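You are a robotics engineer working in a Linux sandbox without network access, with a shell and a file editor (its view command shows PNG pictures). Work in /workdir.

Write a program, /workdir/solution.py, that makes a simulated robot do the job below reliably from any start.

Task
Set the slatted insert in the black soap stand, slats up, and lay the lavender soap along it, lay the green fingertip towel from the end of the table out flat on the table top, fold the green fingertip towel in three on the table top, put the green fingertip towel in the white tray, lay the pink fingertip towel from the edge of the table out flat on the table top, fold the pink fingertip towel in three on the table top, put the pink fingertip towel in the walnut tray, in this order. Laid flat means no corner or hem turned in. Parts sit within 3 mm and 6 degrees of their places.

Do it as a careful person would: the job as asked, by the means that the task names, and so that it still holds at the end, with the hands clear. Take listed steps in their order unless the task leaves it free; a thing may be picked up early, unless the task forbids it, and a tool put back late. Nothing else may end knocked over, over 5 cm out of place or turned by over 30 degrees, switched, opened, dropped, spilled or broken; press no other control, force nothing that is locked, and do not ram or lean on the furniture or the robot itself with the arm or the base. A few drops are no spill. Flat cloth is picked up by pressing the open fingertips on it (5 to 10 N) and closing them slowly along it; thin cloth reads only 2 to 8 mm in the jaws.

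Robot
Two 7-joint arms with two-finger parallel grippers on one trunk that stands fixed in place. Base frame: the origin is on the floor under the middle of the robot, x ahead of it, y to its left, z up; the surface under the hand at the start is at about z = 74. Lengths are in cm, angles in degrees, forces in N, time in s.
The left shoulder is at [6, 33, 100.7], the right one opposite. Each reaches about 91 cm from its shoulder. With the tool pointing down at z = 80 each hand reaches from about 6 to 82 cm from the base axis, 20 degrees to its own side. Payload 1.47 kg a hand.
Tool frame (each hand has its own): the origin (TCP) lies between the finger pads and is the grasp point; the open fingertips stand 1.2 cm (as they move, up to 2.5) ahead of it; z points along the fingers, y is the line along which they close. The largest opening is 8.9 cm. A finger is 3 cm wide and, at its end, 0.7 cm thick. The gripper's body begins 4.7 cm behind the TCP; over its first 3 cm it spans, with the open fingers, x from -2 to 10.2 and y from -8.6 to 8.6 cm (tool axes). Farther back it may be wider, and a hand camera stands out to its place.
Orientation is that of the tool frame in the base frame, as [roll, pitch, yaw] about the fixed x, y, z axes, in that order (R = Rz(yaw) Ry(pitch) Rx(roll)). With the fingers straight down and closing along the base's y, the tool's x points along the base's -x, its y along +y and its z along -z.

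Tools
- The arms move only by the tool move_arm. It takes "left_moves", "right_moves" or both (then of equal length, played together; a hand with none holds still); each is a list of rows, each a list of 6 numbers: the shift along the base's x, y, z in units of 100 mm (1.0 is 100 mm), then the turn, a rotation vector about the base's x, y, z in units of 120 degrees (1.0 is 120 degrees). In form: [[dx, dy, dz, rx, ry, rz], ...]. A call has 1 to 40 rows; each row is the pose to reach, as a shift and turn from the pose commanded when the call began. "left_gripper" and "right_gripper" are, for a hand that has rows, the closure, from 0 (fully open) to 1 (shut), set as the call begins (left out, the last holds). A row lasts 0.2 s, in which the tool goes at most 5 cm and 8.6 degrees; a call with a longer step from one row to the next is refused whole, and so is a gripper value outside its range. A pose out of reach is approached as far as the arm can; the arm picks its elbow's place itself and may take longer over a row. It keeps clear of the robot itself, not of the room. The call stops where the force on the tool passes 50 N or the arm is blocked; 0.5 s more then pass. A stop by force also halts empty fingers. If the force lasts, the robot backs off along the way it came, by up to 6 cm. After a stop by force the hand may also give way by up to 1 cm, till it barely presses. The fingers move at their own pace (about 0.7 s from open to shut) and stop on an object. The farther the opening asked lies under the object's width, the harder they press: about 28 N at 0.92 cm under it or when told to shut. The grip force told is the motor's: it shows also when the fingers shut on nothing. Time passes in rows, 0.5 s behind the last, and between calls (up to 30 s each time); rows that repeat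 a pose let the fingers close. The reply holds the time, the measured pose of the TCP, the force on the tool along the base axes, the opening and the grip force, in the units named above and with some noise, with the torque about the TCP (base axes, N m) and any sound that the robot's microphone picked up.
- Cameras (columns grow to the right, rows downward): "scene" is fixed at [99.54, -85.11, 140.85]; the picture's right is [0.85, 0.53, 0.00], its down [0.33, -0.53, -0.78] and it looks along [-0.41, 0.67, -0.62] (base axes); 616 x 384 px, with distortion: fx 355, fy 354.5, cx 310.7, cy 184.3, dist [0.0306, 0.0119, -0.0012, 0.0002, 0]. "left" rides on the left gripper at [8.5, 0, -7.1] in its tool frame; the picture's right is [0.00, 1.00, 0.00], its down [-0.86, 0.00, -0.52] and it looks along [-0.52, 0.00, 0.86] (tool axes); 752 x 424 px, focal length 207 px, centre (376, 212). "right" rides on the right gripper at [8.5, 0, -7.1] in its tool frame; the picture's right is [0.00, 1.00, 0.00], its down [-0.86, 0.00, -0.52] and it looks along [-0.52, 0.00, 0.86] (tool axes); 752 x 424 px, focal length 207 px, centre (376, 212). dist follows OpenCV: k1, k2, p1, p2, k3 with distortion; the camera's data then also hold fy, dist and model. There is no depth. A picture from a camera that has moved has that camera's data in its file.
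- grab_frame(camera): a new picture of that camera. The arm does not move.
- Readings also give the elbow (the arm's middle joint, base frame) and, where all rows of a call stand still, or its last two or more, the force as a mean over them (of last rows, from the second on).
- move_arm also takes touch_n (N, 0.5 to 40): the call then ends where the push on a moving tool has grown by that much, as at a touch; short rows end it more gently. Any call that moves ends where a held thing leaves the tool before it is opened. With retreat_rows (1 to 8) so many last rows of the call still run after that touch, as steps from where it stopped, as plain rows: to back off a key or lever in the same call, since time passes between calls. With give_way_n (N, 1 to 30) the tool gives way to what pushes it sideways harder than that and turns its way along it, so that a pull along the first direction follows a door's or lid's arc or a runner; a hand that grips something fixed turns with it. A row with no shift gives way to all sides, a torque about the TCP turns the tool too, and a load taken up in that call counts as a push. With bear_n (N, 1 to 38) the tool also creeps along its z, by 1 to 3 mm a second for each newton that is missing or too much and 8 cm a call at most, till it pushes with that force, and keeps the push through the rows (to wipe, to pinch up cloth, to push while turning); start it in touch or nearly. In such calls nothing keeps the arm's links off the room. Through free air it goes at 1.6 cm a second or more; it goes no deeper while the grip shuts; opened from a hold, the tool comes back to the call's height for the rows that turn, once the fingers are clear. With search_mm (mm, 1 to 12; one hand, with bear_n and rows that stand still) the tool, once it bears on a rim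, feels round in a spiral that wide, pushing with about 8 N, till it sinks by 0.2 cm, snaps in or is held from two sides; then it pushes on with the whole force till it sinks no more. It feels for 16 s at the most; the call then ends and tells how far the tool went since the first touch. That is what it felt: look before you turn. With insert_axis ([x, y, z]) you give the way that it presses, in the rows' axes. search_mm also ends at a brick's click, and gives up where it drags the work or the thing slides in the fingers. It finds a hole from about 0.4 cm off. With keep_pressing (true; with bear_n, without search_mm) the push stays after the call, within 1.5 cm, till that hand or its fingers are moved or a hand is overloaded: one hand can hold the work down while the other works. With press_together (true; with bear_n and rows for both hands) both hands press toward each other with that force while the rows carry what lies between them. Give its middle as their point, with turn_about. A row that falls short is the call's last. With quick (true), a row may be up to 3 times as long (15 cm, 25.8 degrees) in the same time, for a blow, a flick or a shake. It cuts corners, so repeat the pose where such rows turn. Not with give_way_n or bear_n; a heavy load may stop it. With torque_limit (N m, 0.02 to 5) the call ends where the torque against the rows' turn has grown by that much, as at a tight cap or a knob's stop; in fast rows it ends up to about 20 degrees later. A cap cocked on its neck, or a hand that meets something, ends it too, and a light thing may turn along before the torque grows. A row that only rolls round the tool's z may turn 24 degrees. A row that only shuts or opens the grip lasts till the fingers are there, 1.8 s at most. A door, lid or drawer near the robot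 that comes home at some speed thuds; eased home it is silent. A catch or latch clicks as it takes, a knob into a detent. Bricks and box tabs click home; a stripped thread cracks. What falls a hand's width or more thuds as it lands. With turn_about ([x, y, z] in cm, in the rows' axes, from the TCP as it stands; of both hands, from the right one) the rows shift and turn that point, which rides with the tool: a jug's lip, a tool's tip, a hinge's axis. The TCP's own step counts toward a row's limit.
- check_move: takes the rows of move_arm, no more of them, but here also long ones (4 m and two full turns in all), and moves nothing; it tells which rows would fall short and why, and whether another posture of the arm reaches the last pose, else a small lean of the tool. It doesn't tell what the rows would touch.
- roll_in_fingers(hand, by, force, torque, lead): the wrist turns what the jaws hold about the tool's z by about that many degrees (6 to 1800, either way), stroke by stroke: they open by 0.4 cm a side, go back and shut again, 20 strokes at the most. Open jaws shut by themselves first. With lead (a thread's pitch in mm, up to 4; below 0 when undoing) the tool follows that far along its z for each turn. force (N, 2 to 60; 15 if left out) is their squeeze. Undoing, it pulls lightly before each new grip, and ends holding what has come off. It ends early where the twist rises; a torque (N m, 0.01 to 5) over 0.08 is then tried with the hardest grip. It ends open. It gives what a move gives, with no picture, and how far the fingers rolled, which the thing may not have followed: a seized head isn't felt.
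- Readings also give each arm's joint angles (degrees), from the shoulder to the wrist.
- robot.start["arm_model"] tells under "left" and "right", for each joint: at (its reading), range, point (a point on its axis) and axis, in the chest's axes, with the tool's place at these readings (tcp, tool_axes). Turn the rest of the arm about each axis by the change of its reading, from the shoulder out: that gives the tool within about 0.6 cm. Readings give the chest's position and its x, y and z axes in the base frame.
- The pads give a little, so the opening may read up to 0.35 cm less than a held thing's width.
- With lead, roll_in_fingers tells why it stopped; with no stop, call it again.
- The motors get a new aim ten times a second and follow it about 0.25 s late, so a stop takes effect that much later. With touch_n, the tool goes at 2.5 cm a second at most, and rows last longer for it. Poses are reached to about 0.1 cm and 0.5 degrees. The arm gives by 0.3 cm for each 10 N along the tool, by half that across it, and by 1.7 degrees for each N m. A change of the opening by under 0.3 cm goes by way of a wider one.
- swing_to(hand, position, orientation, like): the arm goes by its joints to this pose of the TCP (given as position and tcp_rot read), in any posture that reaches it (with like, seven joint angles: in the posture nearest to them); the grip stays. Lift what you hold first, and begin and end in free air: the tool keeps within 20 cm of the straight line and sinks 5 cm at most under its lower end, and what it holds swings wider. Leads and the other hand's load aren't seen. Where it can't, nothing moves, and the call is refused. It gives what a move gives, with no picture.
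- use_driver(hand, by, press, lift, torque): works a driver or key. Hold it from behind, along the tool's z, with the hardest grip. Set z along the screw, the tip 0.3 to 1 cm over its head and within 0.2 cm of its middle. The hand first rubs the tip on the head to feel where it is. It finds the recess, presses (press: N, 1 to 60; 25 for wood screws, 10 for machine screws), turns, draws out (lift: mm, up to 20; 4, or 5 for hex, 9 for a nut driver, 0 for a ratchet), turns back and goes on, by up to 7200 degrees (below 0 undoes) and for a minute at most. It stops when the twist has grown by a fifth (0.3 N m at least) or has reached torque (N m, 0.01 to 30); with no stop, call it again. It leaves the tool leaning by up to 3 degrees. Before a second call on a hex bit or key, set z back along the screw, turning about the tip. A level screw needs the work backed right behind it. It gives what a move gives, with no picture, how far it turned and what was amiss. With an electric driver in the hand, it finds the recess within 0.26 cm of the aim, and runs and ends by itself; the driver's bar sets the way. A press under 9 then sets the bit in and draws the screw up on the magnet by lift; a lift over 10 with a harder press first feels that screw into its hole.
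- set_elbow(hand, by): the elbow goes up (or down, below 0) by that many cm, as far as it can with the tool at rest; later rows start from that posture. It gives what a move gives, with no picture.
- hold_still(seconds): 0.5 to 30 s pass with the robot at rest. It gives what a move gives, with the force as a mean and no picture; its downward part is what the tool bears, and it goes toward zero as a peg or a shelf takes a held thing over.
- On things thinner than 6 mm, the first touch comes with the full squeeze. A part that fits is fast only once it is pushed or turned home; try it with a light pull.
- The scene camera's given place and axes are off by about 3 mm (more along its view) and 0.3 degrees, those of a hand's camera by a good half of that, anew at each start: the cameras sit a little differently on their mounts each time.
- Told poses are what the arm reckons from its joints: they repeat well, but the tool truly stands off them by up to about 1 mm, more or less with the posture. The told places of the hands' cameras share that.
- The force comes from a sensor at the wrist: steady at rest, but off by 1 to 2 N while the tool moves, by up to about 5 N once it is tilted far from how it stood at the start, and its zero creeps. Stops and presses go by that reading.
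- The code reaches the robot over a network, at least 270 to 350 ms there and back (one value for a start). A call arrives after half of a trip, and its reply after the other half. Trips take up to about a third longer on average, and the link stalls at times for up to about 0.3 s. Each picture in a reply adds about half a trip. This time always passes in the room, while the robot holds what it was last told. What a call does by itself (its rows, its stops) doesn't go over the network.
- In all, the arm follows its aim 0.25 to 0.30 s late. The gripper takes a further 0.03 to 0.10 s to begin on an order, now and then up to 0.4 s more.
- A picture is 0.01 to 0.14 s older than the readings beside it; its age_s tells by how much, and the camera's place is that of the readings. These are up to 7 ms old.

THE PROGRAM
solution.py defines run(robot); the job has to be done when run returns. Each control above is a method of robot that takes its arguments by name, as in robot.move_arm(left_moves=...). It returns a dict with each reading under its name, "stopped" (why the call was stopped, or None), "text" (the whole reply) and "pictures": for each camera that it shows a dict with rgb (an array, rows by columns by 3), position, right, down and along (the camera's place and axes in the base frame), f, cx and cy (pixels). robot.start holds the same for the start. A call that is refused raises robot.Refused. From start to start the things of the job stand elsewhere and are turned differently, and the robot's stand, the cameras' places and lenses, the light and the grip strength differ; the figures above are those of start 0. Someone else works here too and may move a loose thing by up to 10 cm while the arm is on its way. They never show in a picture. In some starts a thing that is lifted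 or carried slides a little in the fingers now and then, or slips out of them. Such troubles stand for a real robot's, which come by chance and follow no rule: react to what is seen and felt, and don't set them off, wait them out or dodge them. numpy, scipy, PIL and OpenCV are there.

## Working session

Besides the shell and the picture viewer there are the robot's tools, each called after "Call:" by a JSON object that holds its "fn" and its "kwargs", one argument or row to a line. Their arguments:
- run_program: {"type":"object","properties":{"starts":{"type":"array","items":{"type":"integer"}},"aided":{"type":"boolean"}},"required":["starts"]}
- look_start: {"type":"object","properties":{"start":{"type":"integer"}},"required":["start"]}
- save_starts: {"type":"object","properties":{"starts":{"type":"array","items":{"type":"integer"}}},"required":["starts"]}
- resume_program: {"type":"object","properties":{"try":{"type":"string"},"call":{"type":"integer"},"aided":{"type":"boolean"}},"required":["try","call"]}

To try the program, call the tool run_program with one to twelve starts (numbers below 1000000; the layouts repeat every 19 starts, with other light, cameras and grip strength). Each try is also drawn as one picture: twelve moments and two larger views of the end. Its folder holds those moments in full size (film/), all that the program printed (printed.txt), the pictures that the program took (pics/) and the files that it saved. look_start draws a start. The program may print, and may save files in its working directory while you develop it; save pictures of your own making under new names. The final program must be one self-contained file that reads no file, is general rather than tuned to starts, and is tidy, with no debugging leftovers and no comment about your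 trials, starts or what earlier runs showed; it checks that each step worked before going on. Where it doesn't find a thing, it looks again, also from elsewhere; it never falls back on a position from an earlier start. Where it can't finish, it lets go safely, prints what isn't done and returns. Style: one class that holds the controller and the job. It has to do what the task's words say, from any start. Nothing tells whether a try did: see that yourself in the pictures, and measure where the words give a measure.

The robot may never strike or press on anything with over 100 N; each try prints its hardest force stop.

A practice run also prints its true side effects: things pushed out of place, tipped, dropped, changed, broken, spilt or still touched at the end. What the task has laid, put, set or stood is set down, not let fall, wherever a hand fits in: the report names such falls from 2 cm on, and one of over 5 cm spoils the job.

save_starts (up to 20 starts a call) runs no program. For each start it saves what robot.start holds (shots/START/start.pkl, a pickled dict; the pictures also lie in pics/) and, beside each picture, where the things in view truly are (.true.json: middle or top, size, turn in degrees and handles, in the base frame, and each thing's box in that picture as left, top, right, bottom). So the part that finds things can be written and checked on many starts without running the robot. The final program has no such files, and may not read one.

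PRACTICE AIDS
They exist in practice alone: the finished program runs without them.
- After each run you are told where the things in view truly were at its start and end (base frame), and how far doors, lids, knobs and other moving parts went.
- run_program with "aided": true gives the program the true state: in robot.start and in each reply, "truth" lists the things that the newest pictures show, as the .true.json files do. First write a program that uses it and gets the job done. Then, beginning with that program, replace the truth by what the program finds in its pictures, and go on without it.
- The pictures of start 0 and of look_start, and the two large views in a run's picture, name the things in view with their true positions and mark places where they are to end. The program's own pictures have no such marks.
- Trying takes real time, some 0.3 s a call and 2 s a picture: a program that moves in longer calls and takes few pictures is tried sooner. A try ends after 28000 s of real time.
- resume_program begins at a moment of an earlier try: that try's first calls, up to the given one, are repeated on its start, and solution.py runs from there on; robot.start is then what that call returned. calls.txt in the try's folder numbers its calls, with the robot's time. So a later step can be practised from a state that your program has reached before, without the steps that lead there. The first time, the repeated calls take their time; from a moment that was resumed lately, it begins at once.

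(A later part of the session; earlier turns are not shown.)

View /workdir/view/a.png

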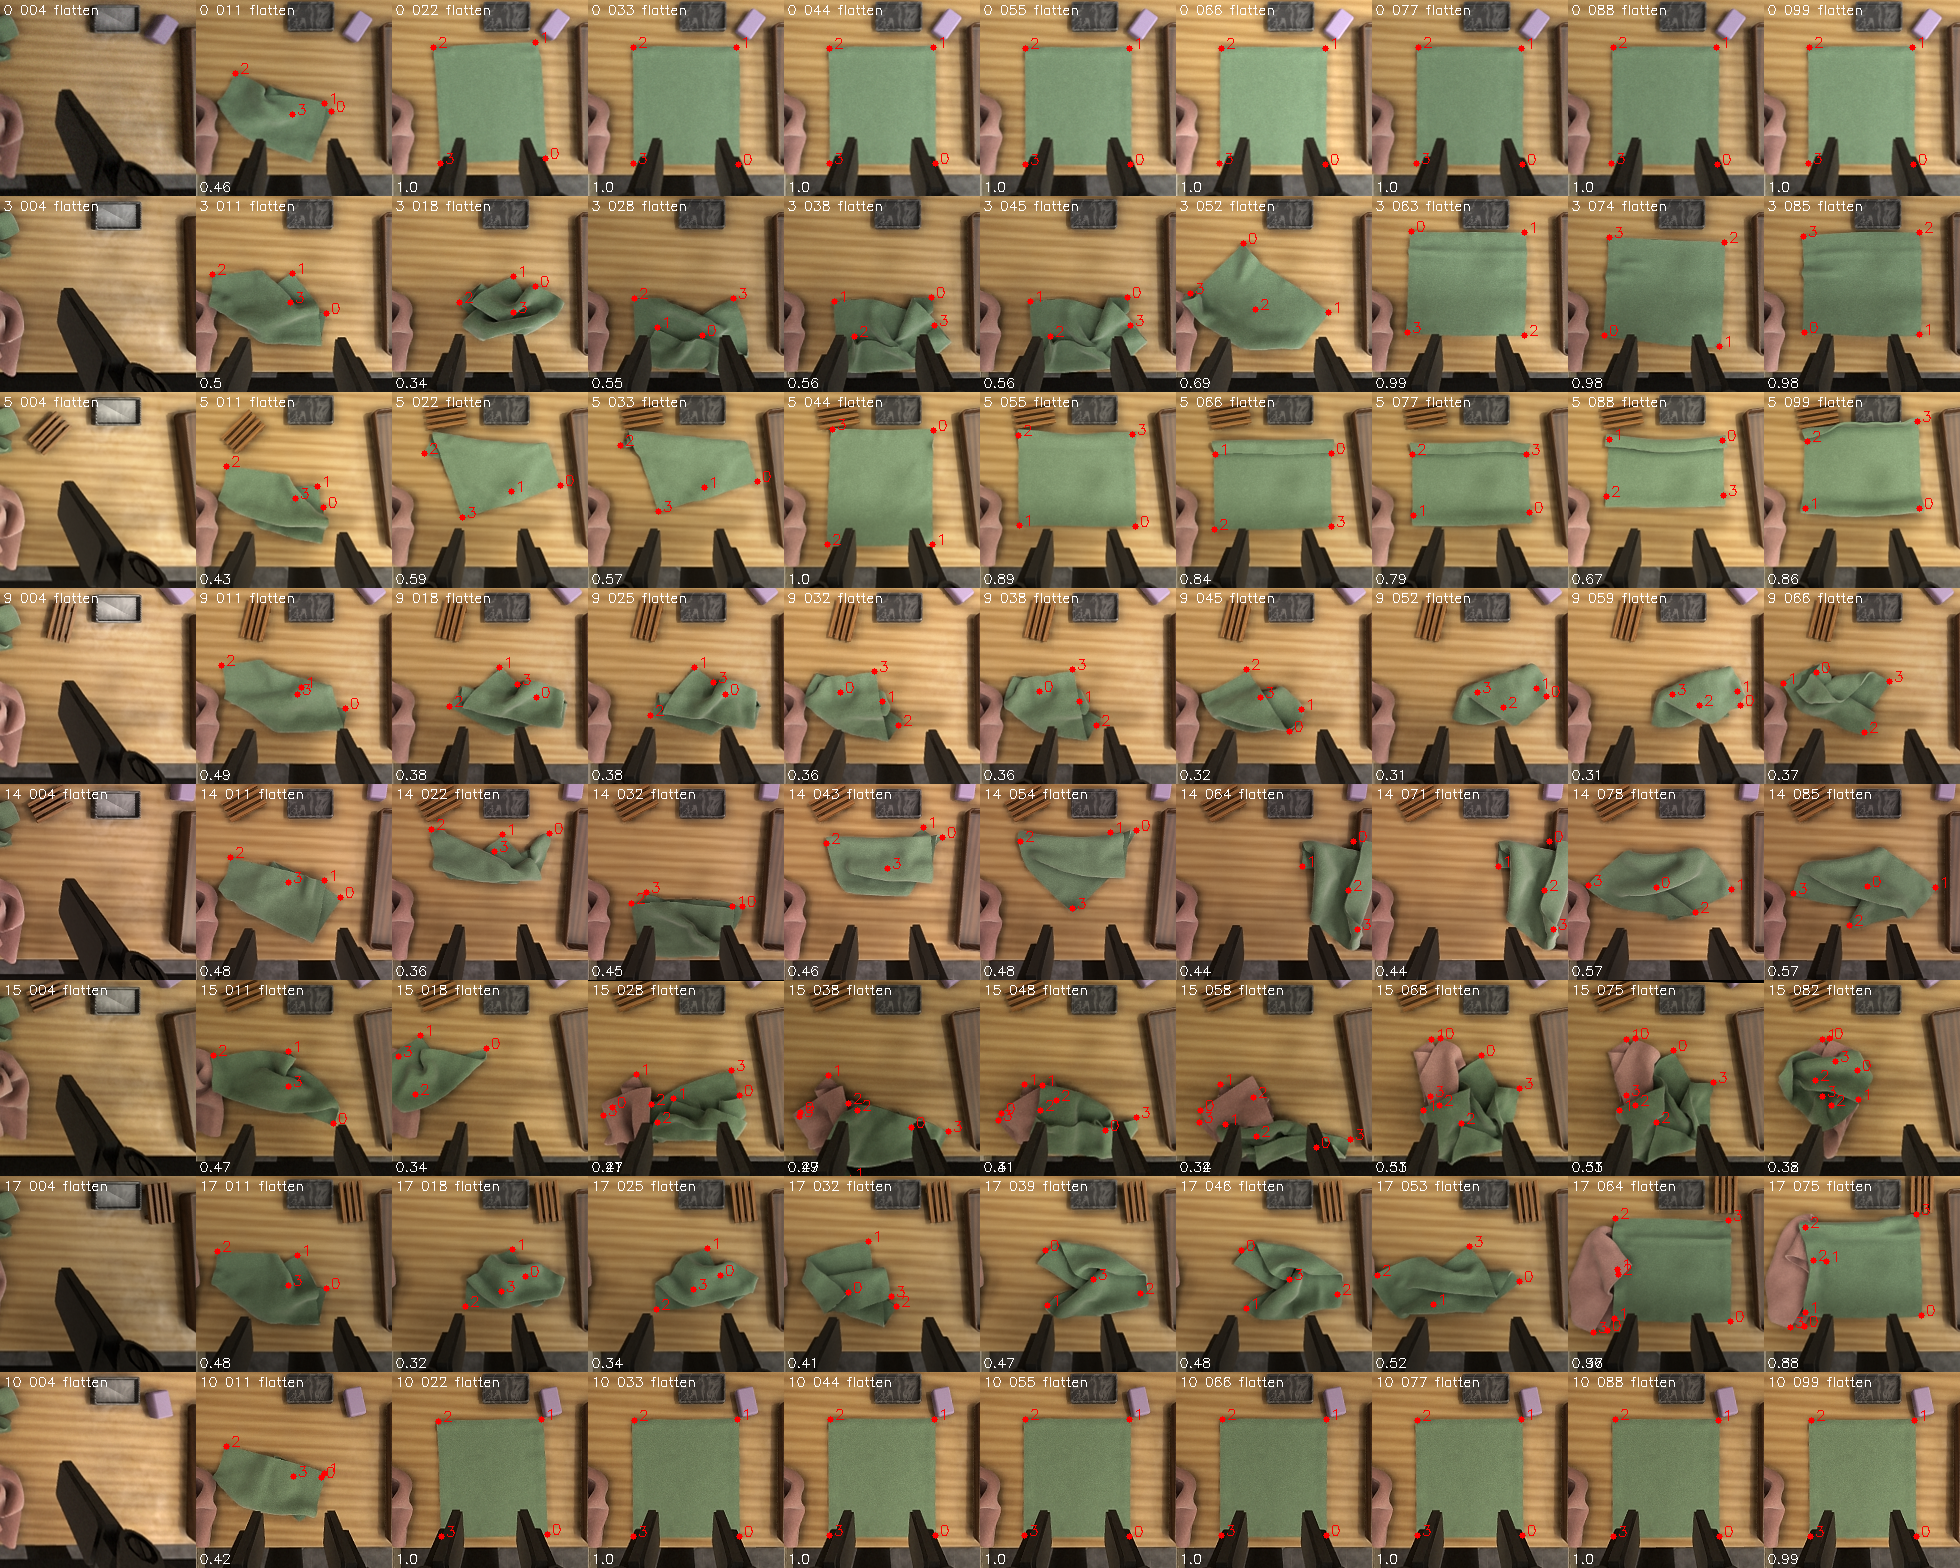

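```bash
cd /workdir && wc -l src/*.py tools/*.py && cat src/core.py
```

```text
  379 src/core.py
   38 src/dev.py
    5 tools/build.py
   33 tools/colors.py
   40 tools/kin.py
   13 tools/montage.py
   23 tools/ortho.py
   12 tools/tab.py
    9 tools/v1.py
   20 tools/v2.py
  572 total
import cv2
import numpy as np
from scipy import ndimage
from scipy.spatial.transform import Rotation

HANDS = ("left", "right")
SIDE = {"left": 1, "right": -1}
SHOULDER = {"left": np.array([6.0, 33.0, 100.7]), "right": np.array([6.0, -33.0, 100.7])}
TIP = 2.45
JAWS = 8.88
TOWEL = 30.0
RES = 0.1
COLOURS = {"green": (-0.38, 0.15), "pink": (0.09, 0.31)}


def unit(v):
    return np.asarray(v, float) / max(np.linalg.norm(v), 1e-9)


def heading(v):
    return np.degrees(np.arctan2(v[1], v[0]))


def direction(angle):
    return np.array([np.cos(np.radians(angle)), np.sin(np.radians(angle))])


def wrap(angle, period=360.0):
    return (angle + period / 2) % period - period / 2


def turn(axis, angle):
    return Rotation.from_rotvec(np.radians(angle) * np.asarray(axis, float)).as_matrix()


class Job:
    def __init__(self, robot):
        self.robot = robot
        self.state = robot.start
        self.table = 74.0
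        self.stance = {h: np.array([0.0, 0.0, 0.0]) for h in HANDS}

    def call(self, name, **args):
        reply = getattr(self.robot, name)(**args)
        if "left_position" in reply:
            self.state = reply
        return reply

    def frame(self, hand):
        return (np.array(self.state[hand + "_position"], float),
                Rotation.from_euler("xyz", self.state[hand + "_tcp_rot"], degrees=True).as_matrix())

    def tip(self, hand):
        position, axes = self.frame(hand)
        return position + TIP * axes[:, 2]

    def gap(self, hand):
        return self.state[hand + "_finger_gap"]

    def pose(self, hand):
        return np.r_[self.tip(hand) - [0, 0, self.table], self.stance[hand]]

    @staticmethod
    def stretch_of(hand, tip, axes):
        arm = tip - (24.7 + TIP) * axes[:, 2] - SHOULDER[hand]
        along = arm @ axes[:, 2]
        return np.hypot(along, np.sqrt(max(arm @ arm - along ** 2, 0)) - 7.6)

    def tool_frame(self, hand, pose, limit=63.0):
        tip = pose[:3] + [0, 0, self.table]
        axes = turn([0, 0, 1], pose[3]) @ turn([0, -1, 0], pose[4]) @ turn([1, 0, 0], pose[5]) @ np.diag([-1.0, 1, -1])
        if self.stretch_of(hand, tip, axes) > limit:
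            across = unit(np.cross(tip - SHOULDER[hand], [0, 0, 1]))
            low, high = 0.0, 55.0
            for _ in range(10):
                lean = (low + high) / 2
                low, high = (lean, high) if self.stretch_of(hand, tip, turn(across, lean) @ axes) > limit else (low, lean)
            axes = turn(across, high) @ axes
        return tip - TIP * axes[:, 2], axes

    def move(self, routes, speed=24.0, opening=None, hold=0, **options):
        hands = list(routes)
        frames = {h: [] for h in hands}
        poses = {h: [] for h in hands}
        last = {h: self.pose(h) for h in hands}
        for leg in range(len(routes[hands[0]])):
            goal = {h: np.array(list(routes[h][leg]) + list(last[h][len(routes[h][leg]):]), float) for h in hands}
            count = max(max(np.linalg.norm((goal[h] - last[h])[:3]) / (0.2 * speed),
                            np.linalg.norm((goal[h] - last[h])[3:]) / 8.3) for h in hands)
            count = max(int(np.ceil(count)), 1)
            for h in hands:
                poses[h] += [last[h] + (goal[h] - last[h]) * (k + 1) / count for k in range(count)]
            last = goal
        before = {h: self.frame(h) for h in hands}
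        stances = []
        for k in range(len(poses[hands[0]])):
            after = {h: self.tool_frame(h, poses[h][k]) for h in hands}
            spin = {h: Rotation.from_matrix(after[h][1] @ before[h][1].T).as_rotvec(degrees=True) for h in hands}
            count = int(max(max(np.linalg.norm(after[h][0] - before[h][0]) / 4.95, np.linalg.norm(spin[h]) / 8.5) for h in hands)) + 1
            for part in np.arange(1, count + 1) / count:
                for h in hands:
                    frames[h].append((before[h][0] + part * (after[h][0] - before[h][0]), turn(spin[h], part) @ before[h][1]))
                stances.append({h: poses[h][k][3:] for h in hands})
            before = after
        origin = {h: self.frame(h) for h in hands}
        for h in hands:
            frames[h] += frames[h][-1:] * hold
        stances += stances[-1:] * hold
        for first in range(0, len(stances), 40):
            args = dict(options)
            for h in hands:
                rows = frames[h][first:first + 40]
                args[h + "_moves"] = [((p - origin[h][0]) / 10).tolist()
                                      + (Rotation.from_matrix(axes @ origin[h][1].T).as_rotvec(degrees=True) / 120).tolist()
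                                      for p, axes in rows]
                origin[h] = rows[-1]
                if opening is not None and first == 0:
                    args[h + "_gripper"] = float(np.clip(1 - opening / JAWS, 0, 1))
            reply = self.call("move_arm", **args)
            short = reply["stopped"] or "approached as far" in reply["text"]
            reached = min(first + 40, len(stances)) - 1
            if short:
                miss = [sum(np.linalg.norm(frames[h][k][0] - self.frame(h)[0])
                            + 10 * np.linalg.norm(frames[h][k][1] - self.frame(h)[1]) for h in hands) for k in range(len(stances))]
                reached = int(np.argmin(miss))
            self.stance.update(stances[reached])
            if short:
                return False
        return True

    def jaws(self, hands, opening, rows=3, **options):
        for h in hands:
            options[h + "_moves"] = [[0.0] * 6] * rows
            if opening is not None:
                options[h + "_gripper"] = float(np.clip(1 - opening / JAWS, 0, 1))
        return self.call("move_arm", **options)

    def yaw_for(self, hand, closing, near=None):
        near = SIDE[hand] * 180 if near is None else near
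        return near + wrap(closing - 90 - near, 180)

    def picture(self, camera):
        return self.call("grab_frame", camera=camera)["pictures"][camera]

    @staticmethod
    def project(picture, points):
        rays = np.asarray(points, float) - picture["position"]
        depth = rays @ picture["along"]
        depth = np.where(depth > 0.5, depth, 1e-3)
        x, y = rays @ picture["right"] / depth, rays @ picture["down"] / depth
        if "dist" in picture:
            k1, k2, p1, p2, k3 = picture["dist"]
            r = x * x + y * y
            gain = 1 + r * (k1 + r * (k2 + r * k3))
            x, y = x * gain + 2 * p1 * x * y + p2 * (r + 2 * x * x), y * gain + p1 * (r + 2 * y * y) + 2 * p2 * x * y
        return np.stack([picture["cx"] - 0.5 + picture["f"] * x, picture["cy"] - 0.5 + picture.get("fy", picture["f"]) * y], -1)

    def top_view(self, picture, centre, half, height, res=RES):
        steps = np.arange(-half, half, res)
        xy = np.stack(np.meshgrid(centre[0] + steps, centre[1] + steps, indexing="ij"), -1)
        pixels = self.project(picture, np.dstack([xy, np.full(xy.shape[:2], self.table + height)])).astype(np.float32)
        image = cv2.GaussianBlur(picture["rgb"].astype(np.float32), (0, 0), 0.7)
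        return xy, cv2.remap(image, pixels[..., 0], pixels[..., 1], cv2.INTER_LINEAR)

    @staticmethod
    def tint(rgb):
        log = np.log(rgb + 4.0)
        return np.stack([log[..., 0] - log[..., 1], log[..., 2] - log[..., 1], log[..., 1]], -1)

    def against_wood(self, rgb):
        tint = self.tint(rgb)
        wood = np.array([0.24, -0.42, 0.0])
        for radius in (0.2, 0.1):
            wood = np.median(tint[(np.linalg.norm((tint - wood)[..., :2], axis=-1) < radius) & (tint[..., 2] > 3.8)], axis=0)
        return tint - wood

    def outline(self, picture, colour, centre, half=30, height=0.4):
        xy, rgb = self.top_view(picture, centre, half, height)
        tint = self.against_wood(rgb)
        own = np.array(COLOURS[colour])
        share = tint[..., :2] @ own / (own @ own)
        aside = np.abs(tint[..., :2] @ unit([-own[1], own[0]]))
        mask = (share > 0.5) & (aside < 0.15) & (tint[..., 2] > -1.4) & (xy[..., 0] > self.edge + 0.2) & (xy[..., 1] > self.limit)
        mask = cv2.morphologyEx(mask.astype(np.uint8), cv2.MORPH_OPEN, np.ones((5, 5), np.uint8))
        contours = cv2.findContours(mask, cv2.RETR_EXTERNAL, cv2.CHAIN_APPROX_NONE)[0]
        contour = max(contours, key=cv2.contourArea)[:, 0]
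        return xy[contour[:, 1], contour[:, 0]]

    def park(self, hand):
        return [42, self.middle[1] + SIDE[hand] * 30, 25, SIDE[hand] * 180, 0, 0]

    def take_posture(self):
        for h in HANDS:
            x, y = 44.0, SIDE[h] * 22.0
            self.call("swing_to", hand=h, position=[x, y, 104.0], orientation=[180.0, 0.0, 0.0], like=[16, -18, 0, 125, 0, 73, 16])
            self.stance[h] = np.array([SIDE[h] * 180.0, 0.0, 0.0])

    def survey(self, colour, centre, hand=None):
        hand = hand or ("left" if centre[1] > 0 else "right")
        other = HANDS[hand == "left"]
        goal = {hand: [centre[0] + 1, centre[1], 26, SIDE[hand] * 180, -15, 0], other: self.park(other)}
        self.move({h: [[*self.pose(h)[:2], max(self.pose(h)[2], 9)], goal[h]] for h in HANDS})
        return self.resample(self.outline(self.picture(hand), colour, centre))

    def pinch(self, grasps, opening=3.5, above=2.0):
        routes = {h: [[*xy, above + 6, yaw, 0, 0], [*xy, above]] for h, (xy, yaw) in grasps.items()}
        self.move({h: routes.get(h, [self.park(h)] * 2) for h in HANDS}, opening=opening)
        self.move({h: [[*xy, -0.3]] for h, (xy, yaw) in grasps.items()}, speed=2.5, touch_n=4)
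        if len(grasps) > 1:
            self.jaws(grasps, None, rows=4, bear_n=6)
        self.jaws(grasps, 0, bear_n=6)
        return all(self.gap(h) > 0.1 for h in grasps)

    @staticmethod
    def resample(outline, spacing=0.25):
        ring = ndimage.gaussian_filter1d(outline, 2, axis=0, mode="wrap")
        if np.sum(ring[:, 0] * np.roll(ring[:, 1], -1) - ring[:, 1] * np.roll(ring[:, 0], -1)) < 0:
            ring = ring[::-1]
        ring = np.vstack([ring, ring[:1]])
        run = np.r_[0, np.cumsum(np.linalg.norm(np.diff(ring, axis=0), axis=1))]
        at = np.arange(0, run[-1], spacing)
        return np.stack([np.interp(at, run, ring[:, k]) for k in range(2)], -1)

    @staticmethod
    def angles(ring, reach=16):
        ahead, behind = np.roll(ring, -reach, 0) - np.roll(ring, -2, 0), np.roll(ring, reach, 0) - np.roll(ring, 2, 0)
        return (heading(behind.T) - heading(ahead.T)) % 360

    def corners(self, ring):
        angle = self.angles(ring)
        ahead, behind = np.roll(ring, -10, 0) - ring, np.roll(ring, 10, 0) - ring
        sharp = (heading(behind.T) - heading(ahead.T)) % 360
        return [k for k in np.flatnonzero(sharp == ndimage.minimum_filter1d(sharp, 21, mode="wrap")) if angle[k] < 140]

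    @staticmethod
    def arc(ring, first, last):
        return ring[np.arange(first, last + 1 + (len(ring) if last < first else 0)) % len(ring)]

    @staticmethod
    def bulge(arc):
        along = unit(arc[-1] - arc[0])
        return np.abs((arc - arc[0]) @ [-along[1], along[0]]).max()

    def whole_edges(self, ring):
        angle, found = self.angles(ring), []
        corners = self.corners(ring)
        for a in corners:
            for b in corners:
                length = np.linalg.norm(ring[a] - ring[b])
                if TOWEL - 5 < length < TOWEL + 1.5:
                    fault = (abs(length - TOWEL + 0.4) / 2.5 + self.bulge(self.arc(ring, a, b)) / 1.5
                             + (abs(angle[a] - 90) + abs(angle[b] - 90)) / 20)
                    if fault < 3.5:
                        found.append((fault, ring[a], ring[b]))
        return sorted(found, key=lambda edge: edge[0])

    @staticmethod
    def box(ring):
        centre, size, angle = cv2.minAreaRect(ring.astype(np.float32))
        if abs(wrap(angle, 180)) > 45:
            size = size[::-1]
        return np.array(centre), np.array(size), wrap(angle, 90)

    def unevenness(self, ring):
        centre, size, angle = self.box(ring)
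        u, v = direction(angle), direction(angle + 90)
        points = [centre + a * size[0] / 2 * u + b * size[1] / 2 * v for a in (-1, 1) for b in (-1, 1)]
        missing = [np.linalg.norm(ring - p, axis=1).min() for p in points]
        return size, np.array(missing), cv2.contourArea(ring.astype(np.float32)) / TOWEL ** 2

    def is_flat(self, ring):
        size, missing, area = self.unevenness(ring)
        return size.min() > TOWEL - 1 and size.max() < TOWEL + 2 and missing.max() < 1.6 and area > 0.96

    def tip_from(self, ring, held):
        k = int(np.argmax(np.linalg.norm(ring - held, axis=1)))
        return k, unit(ring[k] - self.arc(ring, (k - 20) % len(ring), (k + 20) % len(ring)).mean(0))

    def hem_from(self, ring, k, longest):
        runs = []
        for way in (1, -1):
            arc = ring[(k + way * np.arange(int(longest / 0.25))) % len(ring)]
            runs.append(next((arc[:n] for n in range(24, len(arc)) if self.bulge(arc[4:n]) > 1.2), arc))
        return max(runs, key=len)

    def trail(self, hand, xy, closing, length, opening=3.5, above=2.0):
        side, m = SIDE[hand], self.middle
        if not self.pinch({hand: (xy, self.yaw_for(hand, closing))}, opening, above):
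            self.jaws([hand], 5)
            return None
        top = length + 3
        self.move({hand: [[*(xy + m) / 2, 0.7 * top], [m[0], m[1] - side * 17, top, side * 180], [m[0], m[1] - side * 14, length - 3],
                          [m[0], m[1] - side * 4, length - 7], [m[0], m[1] + side * 16, 3]]}, speed=20)
        self.jaws([hand], 6)
        return self.tip(hand)[:2]

    def lift_pair(self, x, height, yaw, widest):
        y = self.middle[1]
        half = min(np.linalg.norm((self.tip("left") - self.tip("right"))[:2]) / 2 - 0.3, widest / 2)
        self.move({h: [[*self.pose(h)[:2], 9], [x, y + SIDE[h] * half, height, SIDE[h] * yaw]] for h in HANDS}, speed=18)
        self.move({h: [[x, y + SIDE[h] * widest / 2, height]] for h in HANDS}, speed=2.5, touch_n=2)
        return (self.tip("left")[1] - self.tip("right")[1]) / 2 - 0.15

    def spread(self, a, b):
        a, b = (a, b) if a[1] > b[1] else (b, a)
        if not self.pinch({h: (p, self.yaw_for(h, heading(a - b))) for h, p in zip(HANDS, (a, b))}):
            self.jaws(HANDS, 5)
            return None
        half = self.lift_pair(self.edge + 27, 29, 180, 38)
        self.move({h: [[self.edge + x, self.middle[1] + SIDE[h] * half, z] for x, z in ((27, 25), (20, 20), (6, 6), (6, 2))] for h in HANDS}, speed=16)
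        self.jaws(HANDS, 5)
        return np.array([self.edge - 100, self.middle[1]])

    def pinch_edge(self, a, b, forward):
        along = unit(b - a)
        outward = np.array([along[1], -along[0]])
        points = [b - 2.3 * along - 2.0 * outward, a + 2.3 * along - 2.0 * outward]
        if forward @ outward < 0:
            points.reverse()
        return self.pinch({h: (p, self.yaw_for(h, heading(forward), SIDE[h] * 270 + heading(forward))) for h, p in zip(HANDS, points)})

    def lay_by_edge(self, a, b):
        outward = direction(heading(b - a) - 90)
        forward = outward if outward[0] > -0.2 else -outward
        if not self.pinch_edge(a, b, forward):
            self.jaws(HANDS, 5)
            return None
        half = self.lift_pair(self.edge + 3, 31, 270, 26.5)
        way = ((1, 29), (2, 25.5), (9, 23.5), (25, 6), (29.5, 1.2))
        self.move({h: [[self.edge + x, self.middle[1] + SIDE[h] * half, z] for x, z in way] for h in HANDS}, speed=16)
        self.jaws(HANDS, 4)
        self.move({h: [[self.edge + 32, self.middle[1] + SIDE[h] * half, 1.2], [self.edge + 33, self.middle[1] + SIDE[h] * half, 5]] for h in HANDS}, speed=10)
        return np.array([self.edge + 100, self.middle[1]])

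    def flatten(self, colour, heap):
        ring = self.survey(colour, heap)
        stage, held = 0, None
        for _ in range(9):
            edges = self.whole_edges(ring)
            self.log("stage", stage, "edges", [round(e[0], 2) for e in edges], self.unevenness(ring))
            if self.is_flat(ring):
                return ring
            if edges and stage > 0:
                held, stage = self.lay_by_edge(*edges[0][1:]), 3
            elif stage == 0 or held is None:
                k, outward = self.tip_from(ring, ring.mean(0) + [5, 5])
                held, stage = self.trail("left", ring[k] - 3.5 * outward, heading(outward), 33, 4.5, 4.0), 1
            elif stage == 1:
                k, outward = self.tip_from(ring, held)
                held, stage = self.trail("right", ring[k] - 3 * outward, heading(outward), 36), 2
            else:
                k, outward = self.tip_from(ring, held)
                hem = self.hem_from(ring, k, 13 if stage == 2 else 30)
                a, b = (ring[self.tip_from(ring, ring[k])[0]] if stage == 2 else ring[k]), hem[-1]
                inward = [unit(ring[np.linalg.norm(ring - p, axis=1) < 7].mean(0) - p + 0.1 * (ring.mean(0) - p)) for p in (a, b)]
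                held, stage = self.spread(a + 3 * inward[0], b + 2.5 * inward[1]), 3
            ring = self.survey(colour, self.middle)

    def fold_edge(self, a, b, flap):
        inward = direction(heading(b - a) + 90)
        if not self.pinch_edge(a, b, inward if inward[0] > 0 else -inward):
            self.jaws(HANDS, 5)
            return
        start = {h: self.tip(h)[:2] for h in HANDS}
        free = flap - 3.75
        way = ((0.3, 0.6), (1.0, 0.9), (1.6, 0.65))
        self.move({h: [[*(start[h] + u * free * inward), 0.5 + z * free] for u, z in way] + [[*(start[h] + (2 * free - 0.5) * inward), 1.8]] for h in HANDS}, speed=8)
        self.picture("left")
        self.jaws(HANDS, 4)
        self.picture("left")
        self.move({h: [[*(start[h] + (2 * free + 4) * inward), 1.8], [*(start[h] + (2 * free + 6) * inward), 5]] for h in HANDS}, speed=8)

    def fold(self, colour, ring):
        for sign in (1, -1):
            centre, size, angle = self.box(ring)
            u, v = sign * direction(angle), sign * direction(angle + 90)
            self.fold_edge(centre + size[0] / 2 * u - size[1] / 2 * v, centre + size[0] / 2 * u + size[1] / 2 * v, 10)
            ring = self.survey(colour, self.middle)
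            self.log("folded", self.box(ring), self.unevenness(ring))
```

```bash
cd /workdir && cat src/dev.py tools/build.py tools/v2.py tools/ortho.py exp/e5.py; nproc; free -g
```

```text
import time, pickle
SIG = {SIGS}
class Dev(Job):
    def __init__(self, robot):
        self.t0 = time.time(); self.f = open('log.txt', 'w'); self.n = 0; self.truth = robot.start.get('truth'); self.seen = {}
        super().__init__(robot)
        self.note_truth(robot.start)
    def note_truth(self, r):
        if r.get('truth'):
            self.truth = r['truth']
            for t in r['truth']: self.seen[t['name']] = t
    def log(self, *a):
        print(f"[{time.time()-self.t0:5.0f} {self.state['time']:5.1f} #{self.n}]", *a, file=self.f, flush=True)
    def call(self, name, **args):
        import sys
        r = super().call(name, **args); self.n += 1; self.note_truth(r)
        who = []; fr = sys._getframe(1)
        while fr and len(who) < 3:
            if fr.f_code.co_name not in ('call', 'move', 'jaws', 'picture', '<genexpr>', '<listcomp>'): who.append(fr.f_code.co_name)
            fr = fr.f_back
        if name == 'move_arm':
            s = ' '.join(f"{h[0].upper()}{np.round(self.tip(h)-[0,0,self.table],1).tolist()} F{r[h+'_contact_force']} g{self.gap(h)}" for h in HANDS if h + '_moves' in args)
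            extra = [l for l in r['text'].split('\n') if not l.startswith(('time', 'left_', 'right_', 'chest', 'left joints', 'right joints'))]
            self.log('<'.join(who[:2]), len(args.get('left_moves') or args.get('right_moves')), s, ' | '.join(extra)[:230])
        elif name == 'grab_frame':
            p = dict(r['pictures'][args['camera']]); p['truth'] = r.get('truth'); p['who'] = who; p['state'] = {k: v for k, v in self.state.items() if k not in ('pictures', 'text', 'truth')}
            rgb = p.pop('rgb'); p['png'] = cv2.imencode('.png', rgb)[1]
            pickle.dump(p, open(f'p{self.n:03d}_{args["camera"]}.pkl', 'wb'))
            self.log('pic', args['camera'], '<'.join(who), [(t['own_corners'], t['lies_open']) for t in (r.get('truth') or []) if 'towel' in t['name'] and getattr(self, 'middle', None) is not None and np.linalg.norm(np.array(t['centre'][:2]) - self.middle) < 22])
        else: self.log(name, r['text'][-200:].replace('\n', ' | '))
        return r
    def layout(self):
        p = np.array(self.robot.start['left_position'] + self.robot.start['right_position'])
        return min(SIG, key=lambda k: np.linalg.norm(p - SIG[k]))
    def cheat(self):
        T = self.seen['table top']['top']; self.o = np.array([T[0] - 70, T[1] + 30.5])
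        self.edge = T[0] - 42.5; self.middle = np.array([45.0, -4.5]) + self.o; self.limit = self.o[1] - 24
import sys,pickle
sig={s:(lambda d:d['left_position']+d['right_position'])(pickle.load(open(f'/workdir/shots/{s}/start.pkl','rb'))) for s in range(19)}
core=open('/workdir/src/core.py').read().split('\ndef run(robot)')[0]
open('/workdir/solution.py','w').write(core+open('/workdir/src/dev.py').read().replace('{SIGS}',repr(sig))+open(sys.argv[1]).read())
compile(open('/workdir/solution.py').read(),'solution.py','exec')
# usage: v2.py cols size who-filter dirs...   (one row per run)
import sys,glob,re; sys.path.insert(0,'/workdir/tools')
from ortho import *; from montage import montage
cols=int(sys.argv[1]); size=int(sys.argv[2]); flt=sys.argv[3]; ims=[]
for d in sys.argv[4:]:
    s=int(re.search(r'start(\d+)',d).group(1)); o=OFF[s%19]; c=(47+o[0],-4.5+o[1]); row=[]
    for f in sorted(glob.glob(d+'/p*.pkl')):
        p=loadp(f)
        if not re.search(flt,'<'.join(p['who'])+f[-10:]): continue
        half=25; res=2*half/size
        if 'scene' in f: im=cv2.resize(p['rgb'][:,116:500,::-1].copy(),(size,size))
        else:
            im=ortho(p,c,half,res)
            for t in p.get('truth') or []:
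                if 'towel' in t['name'] and np.linalg.norm(np.array(t['centre'][:2])-c)<20:
                    mark(im,c,t['own_corners'],half,res); cv2.putText(im,str(t['lies_open']),(3,size-5),0,.45,(255,255,255),1)
        cv2.putText(im,f"{s} {f.split('/')[-1][1:4]} {p['who'][1] if len(p['who'])>1 else ''}",(3,14),0,.45,(255,255,255),1); row.append(im)
    while len(row)%cols and len(sys.argv)>5: row.append(np.zeros((size,size,3),np.uint8))
    ims+=row
montage(ims,cols,'/workdir/view/a.png')
import numpy as np, cv2, json, pickle
def load(path):
    if path.endswith('.pkl'): return pickle.load(open(path,'rb'))
    p=json.load(open(path.replace('.png','.json'))); p['rgb']=cv2.imread(path)[:,:,::-1].copy(); return p
def project(p,P):
    P=np.asarray(P,float)-np.array(p['position']); z=P@np.array(p['along'])
    x=P@np.array(p['right'])/z; y=P@np.array(p['down'])/z
    if 'dist' in p:
        k1,k2,p1,p2,k3=p['dist']; r=x*x+y*y; g=1+k1*r+k2*r*r+k3*r**3
        x,y=x*g+2*p1*x*y+p2*(r+2*x*x),y*g+p1*(r+2*y*y)+2*p2*x*y
    return np.stack([p['cx']+p['f']*x,p['cy']+p.get('fy',p['f'])*y],-1),z
def ortho(p,c,half=25,res=0.1,z=74.4):
    """up = +x, left = +y"""
    n=int(2*half/res); u=(np.arange(n)+.5)*res-half
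    X,Y=np.meshgrid(c[0]-u,c[1]-u,indexing='ij')
    uv,d=project(p,np.stack([X,Y,np.full_like(X,z)],-1)); uv[d<=0]=-10
    return cv2.remap(p['rgb'],(uv[...,0]-.5).astype('f4'),(uv[...,1]-.5).astype('f4'),cv2.INTER_CUBIC)[:,:,::-1].copy()
def mark(im,c,pts,half=25,res=0.1,col=(0,0,255)):
    for k,q in enumerate(pts):
        xy=(int((c[1]-q[1]+half)/res),int((c[0]-q[0]+half)/res)); cv2.circle(im,xy,3,col,-1); cv2.putText(im,str(k),(xy[0]+4,xy[1]),0,.5,col,1)
def loadp(f):
    p=pickle.load(open(f,'rb')); p['rgb']=cv2.imdecode(p['png'],-1); return p
OFF={0:(0,0),1:(0,0),2:(0,10),3:(-5,5),4:(-5,5),5:(0,10),6:(-5,5),7:(0,10),8:(0,10),9:(0,10),10:(0,0),11:(-5,15),12:(-5,5),13:(-5,-5),14:(0,15),15:(-5,5),16:(0,0),17:(0,10),18:(-5,-15)}

def run(robot):
    J = Dev(robot); J.cheat()
    J.take_posture()
    ring = J.flatten('green', np.array([60, 22]) + J.o)
    if ring is not None: J.fold('green', ring)
2
               total        used        free      shared  buff/cache   available
Mem:               3           0           3           0           0           3
Swap:              0           0           0
```

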